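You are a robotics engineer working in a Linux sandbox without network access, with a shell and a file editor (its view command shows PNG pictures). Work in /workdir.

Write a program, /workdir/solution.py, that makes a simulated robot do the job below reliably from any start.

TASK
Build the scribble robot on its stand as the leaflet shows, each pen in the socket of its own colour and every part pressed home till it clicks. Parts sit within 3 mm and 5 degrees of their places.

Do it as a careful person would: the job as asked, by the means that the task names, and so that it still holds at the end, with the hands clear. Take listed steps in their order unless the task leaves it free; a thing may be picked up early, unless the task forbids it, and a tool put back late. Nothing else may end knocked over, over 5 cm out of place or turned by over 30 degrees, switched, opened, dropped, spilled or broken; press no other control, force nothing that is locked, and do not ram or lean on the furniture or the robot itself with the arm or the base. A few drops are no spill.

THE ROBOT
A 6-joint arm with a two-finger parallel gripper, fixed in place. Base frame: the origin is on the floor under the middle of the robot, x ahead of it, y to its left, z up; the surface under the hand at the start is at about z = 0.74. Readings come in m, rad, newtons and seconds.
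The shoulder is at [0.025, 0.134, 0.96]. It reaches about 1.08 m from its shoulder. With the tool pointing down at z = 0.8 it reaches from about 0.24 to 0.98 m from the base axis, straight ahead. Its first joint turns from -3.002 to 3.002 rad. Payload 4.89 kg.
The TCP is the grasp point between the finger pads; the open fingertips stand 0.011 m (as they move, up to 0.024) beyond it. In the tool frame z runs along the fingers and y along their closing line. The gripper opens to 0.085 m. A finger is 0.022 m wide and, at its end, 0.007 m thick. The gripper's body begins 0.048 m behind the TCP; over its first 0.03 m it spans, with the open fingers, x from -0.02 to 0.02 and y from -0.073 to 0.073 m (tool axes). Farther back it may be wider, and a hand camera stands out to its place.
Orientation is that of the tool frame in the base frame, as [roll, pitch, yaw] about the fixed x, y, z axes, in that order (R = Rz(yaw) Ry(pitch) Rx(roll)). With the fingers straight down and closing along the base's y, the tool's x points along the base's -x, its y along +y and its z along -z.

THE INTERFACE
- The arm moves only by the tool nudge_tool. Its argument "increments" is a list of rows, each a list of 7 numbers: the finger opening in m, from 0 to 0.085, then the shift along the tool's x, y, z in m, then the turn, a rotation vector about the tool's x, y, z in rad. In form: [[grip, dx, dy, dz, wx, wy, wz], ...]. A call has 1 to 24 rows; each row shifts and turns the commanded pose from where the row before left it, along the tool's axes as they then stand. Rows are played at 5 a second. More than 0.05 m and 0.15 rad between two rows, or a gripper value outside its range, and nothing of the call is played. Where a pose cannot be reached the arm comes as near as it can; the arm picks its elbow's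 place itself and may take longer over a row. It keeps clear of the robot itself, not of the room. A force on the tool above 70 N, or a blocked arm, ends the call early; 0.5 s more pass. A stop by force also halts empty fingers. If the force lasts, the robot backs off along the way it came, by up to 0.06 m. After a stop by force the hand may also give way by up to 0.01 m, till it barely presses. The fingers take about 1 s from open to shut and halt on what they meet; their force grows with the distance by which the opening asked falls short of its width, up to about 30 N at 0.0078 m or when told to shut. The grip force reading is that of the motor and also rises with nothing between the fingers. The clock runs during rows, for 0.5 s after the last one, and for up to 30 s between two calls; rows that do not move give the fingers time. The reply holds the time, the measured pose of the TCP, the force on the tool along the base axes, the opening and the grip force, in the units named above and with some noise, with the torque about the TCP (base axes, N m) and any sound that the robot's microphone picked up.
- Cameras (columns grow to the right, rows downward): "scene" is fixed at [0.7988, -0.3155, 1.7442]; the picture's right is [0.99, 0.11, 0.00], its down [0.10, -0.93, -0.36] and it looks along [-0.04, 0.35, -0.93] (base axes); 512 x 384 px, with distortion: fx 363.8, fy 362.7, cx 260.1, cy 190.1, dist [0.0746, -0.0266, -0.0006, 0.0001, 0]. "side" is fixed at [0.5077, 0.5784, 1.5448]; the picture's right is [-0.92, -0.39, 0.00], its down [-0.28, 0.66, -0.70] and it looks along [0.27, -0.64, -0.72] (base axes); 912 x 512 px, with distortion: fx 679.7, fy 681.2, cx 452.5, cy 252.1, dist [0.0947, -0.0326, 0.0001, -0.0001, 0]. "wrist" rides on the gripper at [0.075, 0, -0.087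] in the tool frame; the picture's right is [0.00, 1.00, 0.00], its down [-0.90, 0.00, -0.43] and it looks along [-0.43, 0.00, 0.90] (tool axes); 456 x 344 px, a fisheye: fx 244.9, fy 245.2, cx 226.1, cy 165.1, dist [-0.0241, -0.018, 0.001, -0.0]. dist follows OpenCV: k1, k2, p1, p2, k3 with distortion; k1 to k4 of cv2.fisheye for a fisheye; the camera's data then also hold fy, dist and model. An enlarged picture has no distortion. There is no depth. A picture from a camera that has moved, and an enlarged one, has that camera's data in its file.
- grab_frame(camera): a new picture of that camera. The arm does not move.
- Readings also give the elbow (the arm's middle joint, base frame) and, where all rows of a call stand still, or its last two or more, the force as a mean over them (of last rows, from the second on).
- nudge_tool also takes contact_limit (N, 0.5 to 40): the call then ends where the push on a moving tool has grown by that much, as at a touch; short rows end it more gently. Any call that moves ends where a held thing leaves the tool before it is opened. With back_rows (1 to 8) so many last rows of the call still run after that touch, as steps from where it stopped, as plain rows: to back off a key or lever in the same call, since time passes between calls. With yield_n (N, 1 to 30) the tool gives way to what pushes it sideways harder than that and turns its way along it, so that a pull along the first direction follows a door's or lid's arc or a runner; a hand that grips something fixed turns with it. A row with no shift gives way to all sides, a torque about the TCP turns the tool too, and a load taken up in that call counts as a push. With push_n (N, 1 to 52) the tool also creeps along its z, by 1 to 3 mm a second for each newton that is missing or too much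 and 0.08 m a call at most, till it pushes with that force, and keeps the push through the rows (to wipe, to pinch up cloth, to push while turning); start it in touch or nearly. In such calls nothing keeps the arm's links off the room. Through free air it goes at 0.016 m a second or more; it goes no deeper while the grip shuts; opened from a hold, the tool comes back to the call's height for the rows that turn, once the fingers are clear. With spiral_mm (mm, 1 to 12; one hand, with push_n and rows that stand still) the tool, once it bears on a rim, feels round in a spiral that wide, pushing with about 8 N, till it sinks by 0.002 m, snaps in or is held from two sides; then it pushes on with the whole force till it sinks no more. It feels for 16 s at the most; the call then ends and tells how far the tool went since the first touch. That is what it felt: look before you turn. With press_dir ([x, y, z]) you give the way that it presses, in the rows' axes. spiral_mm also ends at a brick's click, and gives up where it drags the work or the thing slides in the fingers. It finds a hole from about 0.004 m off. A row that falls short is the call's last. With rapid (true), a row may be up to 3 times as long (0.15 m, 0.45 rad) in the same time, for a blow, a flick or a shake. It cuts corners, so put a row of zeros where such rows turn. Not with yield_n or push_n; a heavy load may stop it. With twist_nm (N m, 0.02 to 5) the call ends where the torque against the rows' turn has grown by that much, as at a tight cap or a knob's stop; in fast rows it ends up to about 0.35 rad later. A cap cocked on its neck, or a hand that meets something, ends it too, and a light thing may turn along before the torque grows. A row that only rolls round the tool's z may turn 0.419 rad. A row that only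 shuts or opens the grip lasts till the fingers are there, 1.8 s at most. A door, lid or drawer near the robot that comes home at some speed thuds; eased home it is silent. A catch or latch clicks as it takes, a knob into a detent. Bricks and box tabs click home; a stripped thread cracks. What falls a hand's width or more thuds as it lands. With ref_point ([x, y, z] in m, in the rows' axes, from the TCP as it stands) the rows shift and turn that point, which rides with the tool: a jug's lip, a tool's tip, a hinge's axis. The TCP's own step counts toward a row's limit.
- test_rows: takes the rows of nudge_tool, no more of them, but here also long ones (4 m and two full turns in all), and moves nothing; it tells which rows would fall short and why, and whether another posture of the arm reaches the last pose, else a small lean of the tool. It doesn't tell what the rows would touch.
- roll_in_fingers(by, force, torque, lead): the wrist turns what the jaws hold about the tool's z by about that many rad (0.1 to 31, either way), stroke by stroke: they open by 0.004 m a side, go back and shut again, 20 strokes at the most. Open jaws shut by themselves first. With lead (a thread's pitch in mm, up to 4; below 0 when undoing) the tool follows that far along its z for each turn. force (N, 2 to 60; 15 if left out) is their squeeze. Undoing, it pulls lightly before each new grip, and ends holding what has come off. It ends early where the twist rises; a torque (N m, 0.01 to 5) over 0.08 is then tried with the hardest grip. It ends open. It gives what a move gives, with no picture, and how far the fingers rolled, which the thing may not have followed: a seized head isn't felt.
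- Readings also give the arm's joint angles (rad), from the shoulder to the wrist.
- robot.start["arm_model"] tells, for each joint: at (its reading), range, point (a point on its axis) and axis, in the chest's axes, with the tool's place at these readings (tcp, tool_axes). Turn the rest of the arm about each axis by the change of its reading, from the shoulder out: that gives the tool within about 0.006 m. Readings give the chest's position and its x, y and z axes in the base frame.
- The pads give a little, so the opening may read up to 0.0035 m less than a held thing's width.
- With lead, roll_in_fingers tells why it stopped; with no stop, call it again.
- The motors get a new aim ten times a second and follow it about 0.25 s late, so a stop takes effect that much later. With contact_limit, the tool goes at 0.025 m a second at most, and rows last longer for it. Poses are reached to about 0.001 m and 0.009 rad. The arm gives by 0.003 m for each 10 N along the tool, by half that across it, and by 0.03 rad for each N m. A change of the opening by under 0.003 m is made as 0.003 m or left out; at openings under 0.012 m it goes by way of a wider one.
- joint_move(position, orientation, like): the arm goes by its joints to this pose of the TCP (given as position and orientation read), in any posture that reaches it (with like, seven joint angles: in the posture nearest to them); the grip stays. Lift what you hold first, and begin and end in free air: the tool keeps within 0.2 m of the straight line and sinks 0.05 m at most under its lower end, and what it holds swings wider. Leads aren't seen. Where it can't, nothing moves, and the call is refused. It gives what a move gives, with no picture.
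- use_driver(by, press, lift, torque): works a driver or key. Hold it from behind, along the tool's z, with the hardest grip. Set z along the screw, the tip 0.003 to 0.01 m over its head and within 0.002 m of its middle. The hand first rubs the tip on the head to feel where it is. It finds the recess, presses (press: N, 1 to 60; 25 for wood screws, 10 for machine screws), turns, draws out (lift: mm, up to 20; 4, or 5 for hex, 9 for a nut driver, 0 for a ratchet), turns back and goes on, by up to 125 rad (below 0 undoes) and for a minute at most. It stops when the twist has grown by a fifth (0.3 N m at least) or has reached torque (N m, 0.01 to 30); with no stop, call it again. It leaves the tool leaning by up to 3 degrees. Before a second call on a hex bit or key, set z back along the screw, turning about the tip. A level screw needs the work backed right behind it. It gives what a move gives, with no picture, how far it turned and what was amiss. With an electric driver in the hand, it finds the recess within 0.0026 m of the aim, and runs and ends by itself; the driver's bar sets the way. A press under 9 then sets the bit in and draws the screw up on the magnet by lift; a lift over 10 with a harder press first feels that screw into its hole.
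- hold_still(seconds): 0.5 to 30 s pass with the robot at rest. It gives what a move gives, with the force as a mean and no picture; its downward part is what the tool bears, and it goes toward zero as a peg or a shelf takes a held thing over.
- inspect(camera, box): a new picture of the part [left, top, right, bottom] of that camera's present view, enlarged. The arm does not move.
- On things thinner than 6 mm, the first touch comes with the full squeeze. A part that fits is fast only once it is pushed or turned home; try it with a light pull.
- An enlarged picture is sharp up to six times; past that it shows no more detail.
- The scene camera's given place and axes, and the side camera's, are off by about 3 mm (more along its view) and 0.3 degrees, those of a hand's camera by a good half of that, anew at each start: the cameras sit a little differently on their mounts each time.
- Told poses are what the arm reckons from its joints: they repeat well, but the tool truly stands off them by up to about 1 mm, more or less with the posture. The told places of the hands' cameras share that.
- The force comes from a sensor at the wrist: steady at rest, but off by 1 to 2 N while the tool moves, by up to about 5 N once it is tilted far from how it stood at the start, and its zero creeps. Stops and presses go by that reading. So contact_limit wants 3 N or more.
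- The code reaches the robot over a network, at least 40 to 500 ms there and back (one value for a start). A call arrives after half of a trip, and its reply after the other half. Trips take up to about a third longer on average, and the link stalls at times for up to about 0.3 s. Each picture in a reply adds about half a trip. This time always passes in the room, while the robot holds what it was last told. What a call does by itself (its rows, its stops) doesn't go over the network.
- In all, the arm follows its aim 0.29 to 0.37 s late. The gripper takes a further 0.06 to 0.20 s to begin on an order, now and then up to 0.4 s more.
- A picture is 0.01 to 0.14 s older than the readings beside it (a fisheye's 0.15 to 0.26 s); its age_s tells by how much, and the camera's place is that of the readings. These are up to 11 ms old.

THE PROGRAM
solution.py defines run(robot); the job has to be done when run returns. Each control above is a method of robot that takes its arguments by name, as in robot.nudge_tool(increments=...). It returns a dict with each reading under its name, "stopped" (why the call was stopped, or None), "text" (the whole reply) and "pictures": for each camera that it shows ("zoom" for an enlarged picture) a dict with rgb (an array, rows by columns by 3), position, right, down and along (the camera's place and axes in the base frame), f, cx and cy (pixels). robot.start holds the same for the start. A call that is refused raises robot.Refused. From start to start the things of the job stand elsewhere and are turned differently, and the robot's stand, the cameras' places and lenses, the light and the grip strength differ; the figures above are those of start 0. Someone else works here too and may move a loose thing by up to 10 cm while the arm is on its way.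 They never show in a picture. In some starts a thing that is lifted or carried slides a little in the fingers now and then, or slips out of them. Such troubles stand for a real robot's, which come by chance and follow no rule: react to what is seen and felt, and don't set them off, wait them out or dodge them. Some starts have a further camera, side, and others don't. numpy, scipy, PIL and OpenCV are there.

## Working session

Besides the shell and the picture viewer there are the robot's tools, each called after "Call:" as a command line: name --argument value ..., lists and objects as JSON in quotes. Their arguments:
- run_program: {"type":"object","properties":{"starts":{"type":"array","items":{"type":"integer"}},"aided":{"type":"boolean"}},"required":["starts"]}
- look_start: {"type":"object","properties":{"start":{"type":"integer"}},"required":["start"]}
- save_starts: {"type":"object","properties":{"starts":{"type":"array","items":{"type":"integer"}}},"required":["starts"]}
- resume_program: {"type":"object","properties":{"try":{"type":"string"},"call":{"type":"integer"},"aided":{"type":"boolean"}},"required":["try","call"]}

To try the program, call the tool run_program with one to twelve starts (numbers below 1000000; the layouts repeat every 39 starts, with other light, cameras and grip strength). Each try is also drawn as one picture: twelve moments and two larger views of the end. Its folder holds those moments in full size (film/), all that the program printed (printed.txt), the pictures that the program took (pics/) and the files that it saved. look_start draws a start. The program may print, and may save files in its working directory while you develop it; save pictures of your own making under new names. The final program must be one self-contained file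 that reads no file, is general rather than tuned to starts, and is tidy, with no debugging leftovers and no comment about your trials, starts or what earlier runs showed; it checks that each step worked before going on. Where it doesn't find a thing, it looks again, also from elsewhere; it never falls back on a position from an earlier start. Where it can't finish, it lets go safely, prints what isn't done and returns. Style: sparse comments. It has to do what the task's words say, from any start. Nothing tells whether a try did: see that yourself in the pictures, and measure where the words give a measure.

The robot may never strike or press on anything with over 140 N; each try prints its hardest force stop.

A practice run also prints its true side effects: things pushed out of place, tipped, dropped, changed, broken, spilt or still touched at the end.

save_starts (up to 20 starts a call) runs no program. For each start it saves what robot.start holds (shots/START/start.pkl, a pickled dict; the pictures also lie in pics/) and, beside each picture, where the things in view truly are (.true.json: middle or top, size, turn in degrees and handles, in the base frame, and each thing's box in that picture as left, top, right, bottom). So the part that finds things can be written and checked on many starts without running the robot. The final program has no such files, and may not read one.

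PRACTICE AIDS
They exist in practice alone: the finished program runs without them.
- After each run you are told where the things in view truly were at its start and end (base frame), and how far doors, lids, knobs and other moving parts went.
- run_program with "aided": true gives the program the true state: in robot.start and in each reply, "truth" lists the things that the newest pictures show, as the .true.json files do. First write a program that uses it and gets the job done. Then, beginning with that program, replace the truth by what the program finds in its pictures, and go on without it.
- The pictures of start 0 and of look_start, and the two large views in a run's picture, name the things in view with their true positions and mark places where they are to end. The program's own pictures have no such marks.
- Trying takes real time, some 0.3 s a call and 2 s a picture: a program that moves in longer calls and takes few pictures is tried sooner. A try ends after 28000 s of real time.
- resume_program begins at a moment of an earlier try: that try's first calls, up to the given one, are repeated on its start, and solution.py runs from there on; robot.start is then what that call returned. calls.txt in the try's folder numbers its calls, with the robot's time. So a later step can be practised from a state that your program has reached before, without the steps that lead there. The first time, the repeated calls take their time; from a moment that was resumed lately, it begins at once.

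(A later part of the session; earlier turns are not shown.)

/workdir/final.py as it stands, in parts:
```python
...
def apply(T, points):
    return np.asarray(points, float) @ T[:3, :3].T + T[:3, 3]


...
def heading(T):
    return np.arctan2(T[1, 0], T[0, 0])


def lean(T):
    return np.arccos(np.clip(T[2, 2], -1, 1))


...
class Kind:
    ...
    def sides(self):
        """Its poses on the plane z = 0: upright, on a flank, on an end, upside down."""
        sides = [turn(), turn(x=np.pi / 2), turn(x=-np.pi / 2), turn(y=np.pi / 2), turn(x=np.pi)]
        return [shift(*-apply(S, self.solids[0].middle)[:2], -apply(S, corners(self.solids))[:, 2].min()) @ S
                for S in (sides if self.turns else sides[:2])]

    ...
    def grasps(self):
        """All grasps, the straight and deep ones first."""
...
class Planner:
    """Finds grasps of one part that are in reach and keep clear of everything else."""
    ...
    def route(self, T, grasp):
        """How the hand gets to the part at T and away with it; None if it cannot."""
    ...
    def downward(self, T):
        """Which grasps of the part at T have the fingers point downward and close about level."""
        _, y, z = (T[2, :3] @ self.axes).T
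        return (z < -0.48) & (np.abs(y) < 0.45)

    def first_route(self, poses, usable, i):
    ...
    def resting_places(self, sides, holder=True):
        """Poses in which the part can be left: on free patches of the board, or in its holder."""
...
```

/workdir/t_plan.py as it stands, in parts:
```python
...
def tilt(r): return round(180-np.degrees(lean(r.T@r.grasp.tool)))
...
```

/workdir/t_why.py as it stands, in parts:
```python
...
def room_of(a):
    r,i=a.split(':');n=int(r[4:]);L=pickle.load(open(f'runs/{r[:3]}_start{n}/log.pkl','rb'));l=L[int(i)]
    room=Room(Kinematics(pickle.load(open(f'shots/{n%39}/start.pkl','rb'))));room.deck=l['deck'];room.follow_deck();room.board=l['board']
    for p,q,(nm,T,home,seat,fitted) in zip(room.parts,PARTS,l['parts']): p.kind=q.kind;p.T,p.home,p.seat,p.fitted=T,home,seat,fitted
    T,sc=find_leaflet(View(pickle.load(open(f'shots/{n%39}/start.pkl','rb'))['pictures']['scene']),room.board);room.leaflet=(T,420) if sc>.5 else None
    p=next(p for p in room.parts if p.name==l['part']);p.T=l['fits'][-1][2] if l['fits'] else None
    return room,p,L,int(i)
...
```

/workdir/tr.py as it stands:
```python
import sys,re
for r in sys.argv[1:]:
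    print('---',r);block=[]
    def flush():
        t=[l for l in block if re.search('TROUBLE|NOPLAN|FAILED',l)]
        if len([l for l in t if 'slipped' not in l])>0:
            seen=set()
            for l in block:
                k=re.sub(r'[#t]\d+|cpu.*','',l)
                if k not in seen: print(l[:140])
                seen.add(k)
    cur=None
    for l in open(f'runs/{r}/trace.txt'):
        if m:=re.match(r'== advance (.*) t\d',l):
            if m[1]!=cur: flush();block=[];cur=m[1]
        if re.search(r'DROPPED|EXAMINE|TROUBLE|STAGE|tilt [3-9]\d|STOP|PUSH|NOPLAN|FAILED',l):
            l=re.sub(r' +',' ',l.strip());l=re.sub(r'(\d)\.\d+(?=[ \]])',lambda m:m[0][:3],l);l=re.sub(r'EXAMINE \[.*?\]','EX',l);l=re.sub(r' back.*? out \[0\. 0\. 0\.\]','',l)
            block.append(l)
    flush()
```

Call:
run_program --starts '[41,43,46,50,55,58,63,73]'

```text
start 41: the program ran to its end; ended at 928 s after 502 calls; force stops 0; side effects: none; picture: runs/023_start41/film.png
truly, at the start (base frame, m): red felt pen middle [0.63, 0.163, 0.819], turned -45.0 degrees; blue felt pen middle [0.545, 0.078, 0.819], turned -45.0 degrees; green felt pen middle [0.672, 0.205, 0.819], turned -45.0 degrees; purple felt pen middle [0.587, 0.12, 0.819], turned -45.0 degrees; shaker motor middle [0.834, -0.205, 0.782], turned -45.0 degrees; off-centre weight middle [0.89, -0.261, 0.781], turned -45.0 degrees; teal block battery middle [0.902, -0.145, 0.789], turned -45.0 degrees; plug-in switch middle [0.958, -0.194, 0.78], turned -45.0 degrees; plug-in lamp middle [0.619, 0.039, 0.783], turned -45.0 degrees; plug-in lamp middle [0.668, 0.088, 0.783], turned -45.0 degrees
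truly, at the end (base frame, m): red felt pen middle [0.726, -0.028, 0.82], turned -45.0 degrees; blue felt pen middle [0.786, -0.087, 0.82], turned -4.0 degrees; green felt pen middle [0.845, -0.027, 0.82], turned 116.0 degrees; purple felt pen middle [0.785, 0.032, 0.82], turned -45.0 degrees; shaker motor middle [0.785, -0.028, 0.841], turned -44.0 degrees; off-centre weight middle [0.792, -0.034, 0.857], turned -45.0 degrees; teal block battery middle [0.82, 0.008, 0.848], turned -44.0 degrees; plug-in switch middle [0.749, -0.065, 0.839], turned 136.0 degrees; plug-in lamp middle [0.747, 0.01, 0.842], turned -45.0 degrees; plug-in lamp middle [0.824, -0.065, 0.842], turned -32.0 degrees; round deck middle [0.785, -0.028, 0.829], turned -44.0 degrees; scribble robot board middle [0.778, -0.035, 0.782], turned -45.0 degrees
dropped 7 troubles 7
slid 3 snaps 10 cpu 212

start 43: the program ran to its end; ended at 1264 s after 583 calls; force stops 0; side effects: none; picture: runs/023_start43/film.png
truly, at the start (base frame, m): red felt pen middle [0.524, 0.198, 0.819], turned -45.0 degrees; blue felt pen middle [0.439, 0.113, 0.819], turned -45.0 degrees; green felt pen middle [0.566, 0.24, 0.819], turned -45.0 degrees; purple felt pen middle [0.481, 0.155, 0.819], turned -45.0 degrees; shaker motor middle [0.728, -0.17, 0.782], turned -45.0 degrees; off-centre weight middle [0.784, -0.226, 0.781], turned -45.0 degrees; teal block battery middle [0.795, -0.11, 0.789], turned -45.0 degrees; plug-in switch middle [0.852, -0.159, 0.78], turned -45.0 degrees; plug-in lamp middle [0.513, 0.074, 0.783], turned -45.0 degrees; plug-in lamp middle [0.562, 0.124, 0.783], turned -45.0 degrees; round deck middle [0.679, 0.007, 0.829], turned -45.0 degrees; scribble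 robot board middle [0.672, 0.0, 0.782], turned -45.0 degrees
truly, at the end (base frame, m): red felt pen middle [0.62, 0.01, 0.82], turned 115.0 degrees; blue felt pen middle [0.677, -0.051, 0.82], turned -47.0 degrees; green felt pen middle [0.739, 0.006, 0.82], turned -130.0 degrees; purple felt pen middle [0.681, 0.067, 0.82], turned 83.0 degrees; shaker motor middle [0.679, 0.008, 0.841], turned -47.0 degrees; off-centre weight middle [0.686, 0.001, 0.857], turned -47.0 degrees; teal block battery middle [0.716, 0.042, 0.848], turned 133.0 degrees; plug-in switch middle [0.641, -0.028, 0.839], turned -46.0 degrees; plug-in lamp middle [0.642, 0.047, 0.842], turned 122.0 degrees; plug-in lamp middle [0.716, -0.032, 0.842], turned -140.0 degrees; round deck middle [0.679, 0.008, 0.829], turned -47.0 degrees; scribble robot board middle [0.672, 0.0, 0.782], turned -45.0 degrees
dropped 8 troubles 8
slid 1 snaps 10 cpu 309

start 46: the program ran to its end; ended at 1650 s after 718 calls; force stops 0; side effects: none; picture: runs/023_start46/film.png
truly, at the start (base frame, m): red felt pen middle [0.665, 0.269, 0.819], turned -45.0 degrees; blue felt pen middle [0.58, 0.184, 0.819], turned -45.0 degrees; green felt pen middle [0.708, 0.311, 0.819], turned -45.0 degrees; purple felt pen middle [0.623, 0.226, 0.819], turned -45.0 degrees; shaker motor middle [0.87, -0.099, 0.782], turned -45.0 degrees; off-centre weight middle [0.926, -0.155, 0.781], turned -45.0 degrees; teal block battery middle [0.937, -0.039, 0.789], turned -45.0 degrees; plug-in switch middle [0.993, -0.088, 0.78], turned -45.0 degrees; plug-in lamp middle [0.654, 0.145, 0.783], turned -45.0 degrees; plug-in lamp middle [0.704, 0.194, 0.783], turned -45.0 degrees; round deck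 middle [0.82, 0.078, 0.829], turned -45.0 degrees; scribble robot board middle [0.813, 0.071, 0.782], turned -45.0 degrees
truly, at the end (base frame, m): red felt pen middle [0.761, 0.079, 0.82], turned -45.0 degrees; blue felt pen middle [0.82, 0.019, 0.82], turned 33.0 degrees; green felt pen middle [0.88, 0.078, 0.82], turned -45.0 degrees; purple felt pen middle [0.821, 0.138, 0.82], turned 21.0 degrees; shaker motor middle [0.821, 0.078, 0.841], turned -45.0 degrees; off-centre weight middle [0.827, 0.072, 0.857], turned -46.0 degrees; teal block battery middle [0.856, 0.113, 0.848], turned 134.0 degrees; plug-in switch middle [0.784, 0.042, 0.839], turned 135.0 degrees; plug-in lamp middle [0.783, 0.117, 0.842], turned -45.0 degrees; plug-in lamp middle [0.859, 0.04, 0.842], turned -155.0 degrees; round deck middle [0.821, 0.078, 0.829], turned -46.0 degrees; scribble robot board middle [0.813, 0.071, 0.782], turned -45.0 degrees
dropped 7 troubles 11
slid 3 snaps 10 cpu 432

start 50: the program ran to its end; ended at 1217 s after 590 calls; force stops 0; side effects: none; picture: runs/023_start50/film.png
truly, at the start (base frame, m): red felt pen middle [0.63, 0.163, 0.819], turned -45.0 degrees; blue felt pen middle [0.545, 0.078, 0.819], turned -45.0 degrees; green felt pen middle [0.672, 0.205, 0.819], turned -45.0 degrees; purple felt pen middle [0.587, 0.12, 0.819], turned -45.0 degrees; shaker motor middle [0.834, -0.205, 0.782], turned -45.0 degrees; off-centre weight middle [0.89, -0.261, 0.781], turned -45.0 degrees; teal block battery middle [0.902, -0.145, 0.789], turned -45.0 degrees; plug-in switch middle [0.958, -0.194, 0.78], turned -45.0 degrees; plug-in lamp middle [0.619, 0.039, 0.783], turned -45.0 degrees; plug-in lamp middle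 [0.668, 0.088, 0.783], turned -45.0 degrees
truly, at the end (base frame, m): red felt pen middle [0.726, -0.029, 0.82], turned -34.0 degrees; blue felt pen middle [0.786, -0.088, 0.82], turned -45.0 degrees; green felt pen middle [0.845, -0.028, 0.82], turned -158.0 degrees; purple felt pen middle [0.785, 0.031, 0.82], turned -44.0 degrees; shaker motor middle [0.785, -0.029, 0.841], turned -45.0 degrees; off-centre weight middle [0.792, -0.035, 0.857], turned -45.0 degrees; teal block battery middle [0.82, 0.007, 0.848], turned -45.0 degrees; plug-in switch middle [0.749, -0.066, 0.839], turned -45.0 degrees; plug-in lamp middle [0.739, -0.006, 0.772], turned -134.0 degrees; plug-in lamp middle [0.824, -0.067, 0.842], turned -45.0 degrees; round deck middle [0.785, -0.029, 0.829], turned -45.0 degrees; scribble robot board middle [0.778, -0.035, 0.782], turned -45.0 degrees
FAILED second lamp the hand cannot get at it
dropped 7 troubles 12
slid 1 snaps 9 cpu 295

start 55: the program ran to its end; ended at 2996 s after 1088 calls; force stops 0; side effects: none; picture: runs/023_start55/film.png
truly, at the start (base frame, m): red felt pen middle [0.63, 0.233, 0.819], turned -45.0 degrees; blue felt pen middle [0.545, 0.148, 0.819], turned -45.0 degrees; green felt pen middle [0.672, 0.276, 0.819], turned -45.0 degrees; purple felt pen middle [0.587, 0.191, 0.819], turned -45.0 degrees; shaker motor middle [0.834, -0.134, 0.782], turned -45.0 degrees; off-centre weight middle [0.89, -0.19, 0.781], turned -45.0 degrees; teal block battery middle [0.902, -0.074, 0.789], turned -45.0 degrees; plug-in switch middle [0.958, -0.124, 0.78], turned -45.0 degrees; plug-in lamp middle [0.619, 0.11, 0.783], turned -45.0 degrees; plug-in lamp middle [0.668, 0.159, 0.783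], turned -45.0 degrees; round deck middle [0.785, 0.042, 0.829], turned -45.0 degrees
truly, at the end (base frame, m): red felt pen middle [0.726, 0.043, 0.82], turned -45.0 degrees; blue felt pen middle [0.785, -0.017, 0.82], turned 123.0 degrees; green felt pen middle [0.845, 0.042, 0.82], turned -45.0 degrees; purple felt pen middle [0.786, 0.102, 0.82], turned -45.0 degrees; shaker motor middle [0.786, 0.042, 0.841], turned -45.0 degrees; off-centre weight middle [0.891, -0.19, 0.781], turned -46.0 degrees; teal block battery middle [0.821, 0.078, 0.848], turned -45.0 degrees; plug-in switch middle [0.749, 0.006, 0.839], turned 134.0 degrees; plug-in lamp middle [0.748, 0.081, 0.842], turned 146.0 degrees; plug-in lamp middle [0.824, 0.004, 0.842], turned -31.0 degrees; round deck middle [0.786, 0.042, 0.829], turned -45.0 degrees; scribble robot board middle [0.778, 0.035, 0.782], turned -45.0 degrees
FAILED weight it could not be brought to its socket
dropped 6 troubles 8
slid 6 snaps 9 cpu 928

start 58: the program ran to its end; ended at 775 s after 419 calls; force stops 0; side effects: none; picture: runs/023_start58/film.png
truly, at the start (base frame, m): red felt pen middle [0.665, 0.127, 0.819], turned -45.0 degrees; blue felt pen middle [0.58, 0.042, 0.819], turned -45.0 degrees; green felt pen middle [0.708, 0.17, 0.819], turned -45.0 degrees; purple felt pen middle [0.623, 0.085, 0.819], turned -45.0 degrees; shaker motor middle [0.87, -0.24, 0.782], turned -45.0 degrees; off-centre weight middle [0.926, -0.296, 0.781], turned -45.0 degrees; teal block battery middle [0.937, -0.18, 0.789], turned -45.0 degrees; plug-in switch middle [0.993, -0.23, 0.78], turned -45.0 degrees; plug-in lamp middle [0.654, 0.004, 0.783], turned -45.0 degrees; plug-in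 lamp middle [0.704, 0.053, 0.783], turned -45.0 degrees; round deck middle [0.82, -0.064, 0.829], turned -45.0 degrees; scribble robot board middle [0.813, -0.071, 0.782], turned -45.0 degrees
truly, at the end (base frame, m): red felt pen middle [0.761, -0.063, 0.82], turned -64.0 degrees; blue felt pen middle [0.821, -0.122, 0.82], turned -45.0 degrees; green felt pen middle [0.88, -0.063, 0.82], turned 5.0 degrees; purple felt pen middle [0.821, -0.003, 0.82], turned -45.0 degrees; shaker motor middle [0.821, -0.063, 0.841], turned -45.0 degrees; off-centre weight middle [0.827, -0.069, 0.857], turned -45.0 degrees; teal block battery middle [0.856, -0.027, 0.848], turned -45.0 degrees; plug-in switch middle [0.784, -0.1, 0.839], turned -44.0 degrees; plug-in lamp middle [0.782, -0.025, 0.842], turned -45.0 degrees; plug-in lamp middle [0.859, -0.101, 0.842], turned -45.0 degrees; round deck middle [0.821, -0.063, 0.829], turned -45.0 degrees; scribble robot board middle [0.813, -0.071, 0.782], turned -45.0 degrees
dropped 3 troubles 3
slid 0 snaps 10 cpu 126

start 63: the program ran to its end; ended at 3742 s after 1460 calls; force stops 0; side effects: none; picture: runs/023_start63/film.png
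truly, at the start (base frame, m): red felt pen middle [0.524, 0.198, 0.819], turned -45.0 degrees; blue felt pen middle [0.439, 0.113, 0.819], turned -45.0 degrees; green felt pen middle [0.566, 0.24, 0.819], turned -45.0 degrees; purple felt pen middle [0.481, 0.155, 0.819], turned -45.0 degrees; shaker motor middle [0.728, -0.17, 0.782], turned -45.0 degrees; off-centre weight middle [0.784, -0.226, 0.781], turned -45.0 degrees; teal block battery middle [0.795, -0.11, 0.789], turned -45.0 degrees; plug-in switch middle [0.852, -0.159, 0.78], turned -45.0 degrees; plug-in lamp middle [0.513, 0.074, 0.783], turned -45.0 degrees; plug-in lamp middle [0.562, 0.124, 0.783], turned -45.0 degrees; round deck middle [0.679, 0.007, 0.829], turned -45.0 degrees
truly, at the end (base frame, m): red felt pen middle [0.62, 0.007, 0.82], turned 0.0 degrees; blue felt pen middle [0.679, -0.052, 0.82], turned -46.0 degrees; green felt pen middle [0.739, 0.008, 0.82], turned -169.0 degrees; purple felt pen middle [0.679, 0.067, 0.82], turned 141.0 degrees; shaker motor middle [0.679, 0.007, 0.841], turned -45.0 degrees; off-centre weight middle [0.545, 0.013, 0.771], turned 0.0 degrees; teal block battery middle [0.615, 0.171, 0.774], turned 0.0 degrees; plug-in switch middle [0.642, -0.029, 0.839], turned -46.0 degrees; plug-in lamp middle [0.641, 0.046, 0.842], turned 79.0 degrees; plug-in lamp middle [0.717, -0.031, 0.842], turned 4.0 degrees; round deck middle [0.679, 0.007, 0.829], turned -45.0 degrees; scribble robot board middle [0.672, 0.0, 0.782], turned -45.0 degrees
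FAILED weight it could not be brought to its socket
FAILED battery it could not be brought to its socket
dropped 8 troubles 9
slid 4 snaps 8 cpu 1200

start 73: the program ran to its end; ended at 4948 s after 1642 calls; force stops 0; side effects: none; picture: runs/023_start73/film.png
truly, at the start (base frame, m): red felt pen middle [0.559, 0.233, 0.819], turned -45.0 degrees; blue felt pen middle [0.474, 0.148, 0.819], turned -45.0 degrees; green felt pen middle [0.602, 0.276, 0.819], turned -45.0 degrees; purple felt pen middle [0.517, 0.191, 0.819], turned -45.0 degrees; shaker motor middle [0.764, -0.134, 0.782], turned -45.0 degrees; off-centre weight middle [0.82, -0.19, 0.781], turned -45.0 degrees; teal block battery middle [0.831, -0.074, 0.789], turned -45.0 degrees; plug-in switch middle [0.887, -0.124, 0.78], turned -45.0 degrees; plug-in lamp middle [0.548, 0.11, 0.783], turned -45.0 degrees; plug-in lamp middle [0.598, 0.159, 0.783], turned -45.0 degrees
truly, at the end (base frame, m): red felt pen middle [0.655, 0.042, 0.82], turned 146.0 degrees; blue felt pen middle [0.715, -0.017, 0.82], turned 33.0 degrees; green felt pen middle [0.774, 0.042, 0.82], turned -45.0 degrees; purple felt pen middle [0.715, 0.102, 0.82], turned 169.0 degrees; shaker motor middle [0.715, 0.042, 0.841], turned -45.0 degrees; off-centre weight middle [0.58, 0.05, 0.771], turned 0.0 degrees; teal block battery middle [0.651, 0.207, 0.774], turned 180.0 degrees; plug-in switch middle [0.678, 0.006, 0.839], turned -45.0 degrees; plug-in lamp middle [0.677, 0.081, 0.842], turned 164.0 degrees; plug-in lamp middle [0.753, 0.004, 0.842], turned -45.0 degrees; round deck middle [0.715, 0.042, 0.829], turned -45.0 degrees; scribble robot board middle [0.707, 0.035, 0.782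], turned -45.0 degrees
FAILED weight it could not be brought to its socket
FAILED battery it could not be brought to its socket
dropped 7 troubles 12
slid 9 snaps 8 cpu 1464
```

```bash
cd /workdir; python3 tr.py 023_start55 | cut -c1-150 | head -40; echo; grep -n "advance\|plan\|EXAMINE\|DROPPED\|TROUBLE" runs/023_start63/trace.txt | sed -n '3,40p' | cut -c1-190
```

```text
--- 023_start55
DROPPED weight lift at row 5 of 5
!! TROUBLE in insert it slipped out of the fingers
#25 EX n 3 low -0.1 score 0.6 [249.7 -54.9 6.0] axis [0.5 0.8 0.0] cpu 19.3
plan STAGE [-95.0 -98.3 6.4] [-84.9 -35.1 35.1] w 30.4 37.4 tips [ 9.2 3.7 13.7] tilt 4/5 cpu 2.1
#31 EX n 3 low -0.1 score 0.7 [-107.3 -86.2 6.0] axis [-0.7 0.7 -0. ] cpu 28.9
plan STAGE [-95.0 -98.3 6.4] [-84.9 -35.1 35.1] w 30.4 37.4 tips [ 9.2 0.8 10.3] tilt 20/20 cpu 0.8
#37 EX n 3 low -0.0 score 0.7 [-108.0 -86.2 6.1 ] axis [-0.6 0.7 0.0] cpu 27.6
#43 EX n 3 low -0.4 score 0.7 [-107.2 -87.0 5.6] axis [-0.6 0.7 0. ] cpu 28.9
plan STAGE [-95.0 -98.3 6.4] [-84.9 -35.1 35.1] w 30.4 37.4 tips [ 9.2 -1.2 10.9] tilt 25/25 cpu 0.8
#49 EX n 3 low 0.2 score 0.7 [-106.5 -85.9 6.2] axis [-0.6 0.7 -0. ] cpu 30.6
plan STAGE [-95.0 -98.3 6.4] [-84.9 -35.1 35.1] w 30.4 37.4 tips [ 9.2 0.2 10.3] tilt 25/25 cpu 0.8
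#55 EX n 3 low 0.2 score 0.7 [-107.5 -85.9 6.2] axis [-0.6 0.7 0. ] cpu 31.3
#61 EX n 3 low 0.4 score 0.7 [-107.6 -87.1 6.4] axis [-0.7 0.7 0. ] cpu 29.0
#67 EX n 3 low -0.0 score 0.7 [-107.3 -87.0 6.0] axis [-0.6 0.7 0. ] cpu 31.2
#73 EX n 3 low 0.2 score 0.7 [-108.2 -85.8 6.3] axis [-0.6 0.7 -0. ] cpu 29.2
#79 EX n 3 low -0.2 score 0.7 [-106.3 -87.0 5.8] axis [-0.6 0.7 0. ] cpu 28.6
#85 EX n 3 low 0.1 score 0.7 [-108.1 -86.7 6.1] axis [-0.7 0.7 -0. ] cpu 28.0
#91 EX n 3 low -0.0 score 0.7 [-107.6 -86.9 6.0] axis [-0.7 0.7 0. ] cpu 30.4
!! TROUBLE in advance the fingers did not close on it
#101 EX n 3 low -0.2 score 0.7 [ -62.7 -122.4 5.9] axis [-0.5 0.8 0. ] cpu 24.8
plan STAGE [-95.0 -98.3 6.4] [-84.9 -35.1 35.1] w 30.4 37.4 tips [ 9.2 1.3 10.4] tilt 15/15 cpu 1.4
#107 EX n 3 low -0.4 score 0.7 [-106.7 -86.0 5.7] axis [-0.7 0.7 0. ] cpu 27.8
#113 EX n 3 low 0.2 score 0.7 [-107.2 -86.8 6.3] axis [-0.7 0.7 -0. ] cpu 28.3
#119 EX n 3 low 0.0 score 0.7 [-106.7 -86.6 6.0] axis [-0.7 0.7 0. ] cpu 28.3
#125 EX n 3 low 0.2 score 0.7 [-106.9 -86.7 6.2] axis [-0.7 0.7 0. ] cpu 28.1
#131 EX n 3 low -0.6 score 0.7 [-106.5 -86.5 5.7] axis [-0.7 0.7 0. ] cpu 27.7
#137 EX n 3 low -0.1 score 0.8 [-108.0 -85.3 5.9] axis [-0.7 0.7 0. ] cpu 25.9
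plan STAGE [230.0 -80.3 0. ] [ 0. 0. -0.] w 30.4 37.4 tips [ 9.2 -1.7 11.1] tilt 30/60 cpu 1.0
#143 EX n 3 low 10.2 score 0.7 [229.8 -80.1 16.1] axis [0. 0. 1.] cpu 16.8
FAILED weight it could not be brought to its socket
DROPPED second lamp lift at row 5 of 5
!! TROUBLE in insert it slipped out of the fingers
#209 EX n 3 low 0.3 score 0.7 [-148.5 -33.7 7.3] axis [ 0.0 1. -0. ] cpu 13.7
plan STAGE [-86.2 -66.5 6.9] [ 35.1 -84.9 35.1] w 14.0 28.0 tips [-0.2 -0. 11.8] tilt 25/25 cpu 3.6
#215 EX n 3 low 0.1 score 0.7 [-97.4 -78.3 7.0] axis [-0.7 -0.7 -0. ] cpu 14.3
plan direct w 14.0 28.0 tips [-2.7 -0. 12.3] tilt 50/40 cpu 0.1
!! TROUBLE in insert it did not click
#228 EX n 3 low -0.3 score 0.8 [-180.4 -65.8 10.2] axis [-0.7 -0.5 -0.3] cpu 9.4
plan STAGE [-113.7 -93.4 6.9] [-35.1 84.9 35.1] w 14.0 28.0 tips [-1. 0. 25.1] tilt 13/35 cpu 9.0

22:  plan direct  w 15.0 29.0 tips [ 0.  -0.  15.5] tilt 0/0 back 45 out [0. 0. 0.] cpu 0.1
39:== advance weight t67 call 38
40:  plan direct  w 12.0 26.0 tips [ 0.  -0.  11.5] tilt 0/0 back 45 out [0. 0. 0.] cpu 0.1
42:  plan direct  w 12.0 26.0 tips [ 0.  -0.  11.5] tilt 0/0 back 45 out [0. 0. 0.] cpu 0.1
48:  DROPPED weight lift at row 1 of 5
49:!! TROUBLE in insert it slipped out of the fingers
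53:== advance weight t91 call 52
55:  #25 EXAMINE [235. -95.   5.] n 3 low -0.2 score 0.73 [233.05 -94.97   5.77] axis [-0.28 -0.96 -0.  ] cpu 19.6
56:  plan STAGE [-118.32  -75.08    6.47] [84.9 35.2 35.2]  w 30.4 37.4 tips [ 9.2 -4.  20. ] tilt 2/0 back 45 out [0. 0. 0.] cpu 1.1
65:  #31 EXAMINE [-106.  -87.    7.] n 3 low -0.1 score 0.79 [-106.42  -87.      6.26] axis [ 0.7  -0.71  0.  ] cpu 29.5
66:== advance weight t175 call 84
67:  plan STAGE [-118.32  -75.08    6.47] [84.9 35.2 35.2]  w 30.4 37.4 tips [ 9.2 -0.2 10.3] tilt 25/25 back 45 out [0. 0. 0.] cpu 0.7
70:!! TROUBLE in advance the fingers did not close on it
74:== advance weight t227 call 96
76:  #38 EXAMINE [190. 210.  17.] n 2 low 9.5 score 0.28 [181.62 201.88  33.32] axis [-0.34  0.87  0.36] cpu 7.3
77:  #43 EXAMINE [ -45. -100.   11.] n 3 low -0.2 score 0.66 [ -44.51 -103.6     5.82] axis [ 0.48 -0.88 -0.  ] cpu 25.9
78:  plan STAGE [-116.14  -70.03    6.05] [88.9 20.2 24.5] ROUGH w 12.3 20.3 tips [-0.7 -3.7 16.6] tilt 0/0 back 45 out [0. 0. 0.] cpu 1.7
87:  #47 EXAMINE [-107.  -84.    6.] n 3 low 0.1 score 0.65 [-107.71  -83.48    6.18] axis [ 0.49 -0.87 -0.  ] cpu 31.2
88:== advance weight t339 call 134
89:  plan STAGE [230.6  -79.77   0.01] [ 0.   0.  -0.1]  w 30.4 44.4 tips [ 9.2  3.2 11.7] tilt 45/45 back 45 out [0. 0. 0.] cpu 1.9
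98:  #53 EXAMINE [231. -82.  22.] n 3 low -0.6 score 0.69 [226.84 -94.64   5.43] axis [-0. -1. -0.] cpu 18.7
99:== advance weight t416 call 157
100:  plan STAGE [-118.32  -75.08    6.47] [84.9 35.2 35.2]  w 30.4 37.4 tips [ 9.2  1.2 10.9] tilt 25/25 back 45 out [0. 0. 0.] cpu 0.8
109:  #59 EXAMINE [-106.  -86.    7.] n 3 low -0.1 score 0.71 [-105.98  -85.72    6.04] axis [ 0.71 -0.7   0.  ] cpu 31.2
110:== advance weight t483 call 180
111:  plan STAGE [-118.32  -75.08    6.47] [84.9 35.2 35.2]  w 30.4 37.4 tips [ 9.2  1.2 10.9] tilt 25/25 back 45 out [0. 0. 0.] cpu 0.7
120:  #65 EXAMINE [-106.  -86.    7.] n 3 low -0.3 score 0.76 [-105.7   -86.09    5.67] axis [ 0.7  -0.71 -0.  ] cpu 31.4
121:== advance weight t554 call 203
122:  plan STAGE [-118.32  -75.08    6.47] [84.9 35.2 35.2]  w 30.4 37.4 tips [ 9.2  1.2 10.9] tilt 25/25 back 45 out [0. 0. 0.] cpu 0.7
131:  #71 EXAMINE [-107.  -86.    7.] n 3 low -0.3 score 0.73 [-106.46  -86.26    5.81] axis [ 0.71 -0.7  -0.  ] cpu 29.3
132:== advance weight t627 call 226
133:  plan STAGE [-118.32  -75.08    6.47] [84.9 35.2 35.2]  w 30.4 37.4 tips [ 9.2  1.2 10.9] tilt 25/25 back 45 out [0. 0. 0.] cpu 0.7
142:  #77 EXAMINE [-107.  -86.    6.] n 3 low -0.2 score 0.69 [-107.42  -86.06    5.99] axis [ 0.71 -0.71 -0.  ] cpu 30.1
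143:== advance weight t699 call 249
144:  plan STAGE [-118.32  -75.08    6.47] [84.9 35.2 35.2]  w 30.4 37.4 tips [ 9.2  1.2 10.9] tilt 25/25 back 45 out [0. 0. 0.] cpu 0.8
153:  #83 EXAMINE [-107.  -86.    6.] n 3 low -0.1 score 0.75 [-107.22  -85.68    6.13] axis [ 0.71 -0.7  -0.  ] cpu 28.5
154:== advance weight t772 call 272
155:  plan STAGE [-118.32  -75.08    6.47] [84.9 35.2 35.2]  w 30.4 37.4 tips [ 9.2 -0.2 10.3] tilt 25/25 back 45 out [0. 0. 0.] cpu 0.7
```

```bash
cd /workdir; export OMP_NUM_THREADS=1 OPENBLAS_NUM_THREADS=1; grep "advance\|plan\|EXAMINE\|DROPPED\|TROUBLE" runs/023_start63/trace.txt | awk '/advance battery/{f=1} f' | head -16 | cut -c1-190;  grep "advance\|plan\|EXAMINE\|DROPPED\|TROUBLE" runs/023_start73/trace.txt | awk '/advance battery/{f=1} f' | head -12 | cut -c1-190
cat > t_dbg.py <<'E'
exec(open('t_why.py').read().split("if __name__=='__main__':\n  for a")[0])
room,p,L,i=room_of(sys.argv[1]);pl=Planner(room,p);B=inv(room.board);start=p.T
us=pl.downward(start);picks=[(i,pl.first_route([start],us[None],i)) for i in np.flatnonzero(us)]
ok=[(i,r) for i,r in picks if r];print(len(picks),len(ok),collections.Counter((r.grasp.width,round(np.degrees(lean(r.grasp.tool))),tilt(r)) for i,r in ok))
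for place in pl.resting_places(p.kind.sides[:1]):
    g=pl.downward(place);c=[i for i,r in ok if g[i]]
    print(apply(B,place[:3,3]).round(),round(np.degrees(heading(B@place))),len(c),sum(bool(pl.route(place,p.kind.grasps[i])) for i in c),end=' | ')
E
python3 t_dbg.py 023_63:31
```

```text
== advance battery t2023 call 741
  plan direct  w 17.5 31.5 tips [ 0. -0. 26.] tilt 0/0 back 45 out [0. 0. 0.] cpu 0.1
  plan direct  w 17.5 31.5 tips [ 0. -0. 26.] tilt 0/0 back 45 out [0. 0. 0.] cpu 0.1
  DROPPED battery lift at row 0 of 5
!! TROUBLE in insert it slipped out of the fingers
== advance battery t2055 call 757
  #228 EXAMINE [165.  20.  29.] n 3 low -0.7 score 0.75 [165.55  31.9   15.84] axis [-0.01  0.92 -0.39] cpu 13.5
  plan STAGE [-143.95   64.01    8.75] [-84.9 -35.2  35.2]  w 26.5 40.5 tips [ 0.   6.  38.5] tilt 18/5 back 45 out [0. 0. 0.] cpu 1.5
  #234 EXAMINE [-162.   82.    8.] n 3 low -0.0 score 0.71 [-162.28   81.72    8.86] axis [-0.7   0.72  0.  ] cpu 13.9
== advance battery t2132 call 788
  plan STAGE [-143.95   64.01    8.75] [-84.9 -35.2  35.2]  w 26.5 40.5 tips [ 0.   6.  38.5] tilt 5/5 back 45 out [0. 0. 0.] cpu 0.9
  #240 EXAMINE [-162.   82.    8.] n 3 low -0.0 score 0.70 [-162.59   82.25    9.06] axis [-0.71  0.71  0.02] cpu 15.1
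== advance battery t2187 call 810
  plan STAGE [-143.95   64.01    8.75] [-84.9 -35.2  35.2]  w 26.5 40.5 tips [ 0.   6.  38.5] tilt 6/5 back 45 out [0. 0. 0.] cpu 1.1
  #246 EXAMINE [-162.   83.    9.] n 3 low -0.2 score 0.74 [-162.05   82.74    8.74] axis [-0.71  0.71  0.01] cpu 14.5
== advance battery t2243 call 832
== advance battery t3064 call 942
  plan direct  w 17.5 31.5 tips [ 0. -0. 26.] tilt 0/0 back 45 out [0. 0. 0.] cpu 0.1
  plan direct  w 17.5 31.5 tips [ 0. -0. 26.] tilt 0/0 back 45 out [0. 0. 0.] cpu 0.1
  DROPPED battery lift at row 2 of 5
!! TROUBLE in insert it slipped out of the fingers
== advance battery t3101 call 957
  #328 EXAMINE [125.  45.  23.] n 3 low -0.0 score 0.80 [125.03  50.12  22.59] axis [-0. -0. -1.] cpu 13.8
  plan STAGE [-144.01   96.04   13.25] [ 100.8   41.9 -100.8]  w 17.5 31.5 tips [ 4.2  0.  36.2] tilt 45/45 back 25 out [0. 0. 0.] cpu 9.7
  #334 EXAMINE [-162.   79.   15.] n 3 low 0.1 score 0.73 [-163.16   77.98   13.5 ] axis [-0.71 -0.7   0.01] cpu 15.1
== advance battery t3207 call 991
  plan STAGE [-159.99   80.01   48.  ] [142.7 109.7   0. ]  w 17.5 31.5 tips [-3.9 -0.  36.6] tilt 50/40 back 45 out [0. 0. 0.] cpu 3.2
  #340 EXAMINE [-161.   80.   22.] n 3 low 0.3 score 0.80 [-160.4    79.99   22.92] axis [ 0.  0. -1.] cpu 14.7
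900 84 Counter({(30.4, 90, 0): 16, (30.4, 85, 5): 14, (30.4, 95, 5): 10, (30.4, 100, 10): 8, (30.4, 80, 10): 8, (30.4, 105, 15): 6, (30.4, 75, 15): 6, (30.4, 115, 25): 4, (30.4, 110, 20): 4, (30.4, 70, 20): 4, (30.4, 65, 25): 4})
[-107.  -87.  -11.] 45 0 0 | [-103.  -89.  -11.] 75 0 0 | [-98. -89. -11.] 105 0 0 | [-93. -87. -11.] 135 0 0 | [-91. -83. -11.] 165 0 0 | [-91. -78. -11.] -165 0 0 | [-93. -73. -11.] -135 0 0 | [-97. -71. -11.] -105 0 0 | [-102.  -71.  -11.] -75 0 0 | [-107.  -73.  -11.] -45 0 0 | [-109.  -77.  -11.] -15 0 0 | [-109.  -82.  -11.] 15 0 0 | [-167.   73.  -11.] 45 0 0 | [-163.   71.  -11.] 75 0 0 | [-158.   71.  -11.] 105 0 0 | [-153.   73.  -11.] 135 0 0 | [-151.   77.  -11.] 165 0 0 | [-151.   82.  -11.] -165 0 0 | [-153.   87.  -11.] -135 0 0 | [-157.   89.  -11.] -105 0 0 | [-162.   89.  -11.] -75 0 0 | [-167.   87.  -11.] -45 0 0 | [-169.   83.  -11.] -15 0 0 | [-169.   78.  -11.] 15 0 0 | [ 93. -87. -11.] 45 0 0 | [ 97. -89. -11.] 75 0 0 | [102. -89. -11.] 105 0 0 | [107. -87. -11.] 135 0 0 | [109. -83. -11.] 165 0 0 | [109. -78. -11.] -165 0 0 | [107. -73. -11.] -135 0 0 | [103. -71. -11.] -105 0 0 | [ 98. -71. -11.] -75 0 0 | [ 93. -73. -11.] -45 0 0 | [ 91. -77. -11.] -15 0 0 | [ 91. -82. -11.] 15 0 0 | [113.  73. -11.] 45 0 0 | [117.  71. -11.] 75 0 0 | [122.  71. -11.] 105 0 0 | [127.  73. -11.] 135 0 0 | [129.  77. -11.] 165 0 0 | [129.  82. -11.] -165 0 0 | [127.  87. -11.] -135 0 0 | [123.  89. -11.] -105 0 0 | [118.  89. -11.] -75 0 0 | [113.  87. -11.] -45 0 0 | [111.  83. -11.] -15 0 0 | [111.  78. -11.] 15 0 0 | [231. -80.   0.] 0 0 0 | 
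```

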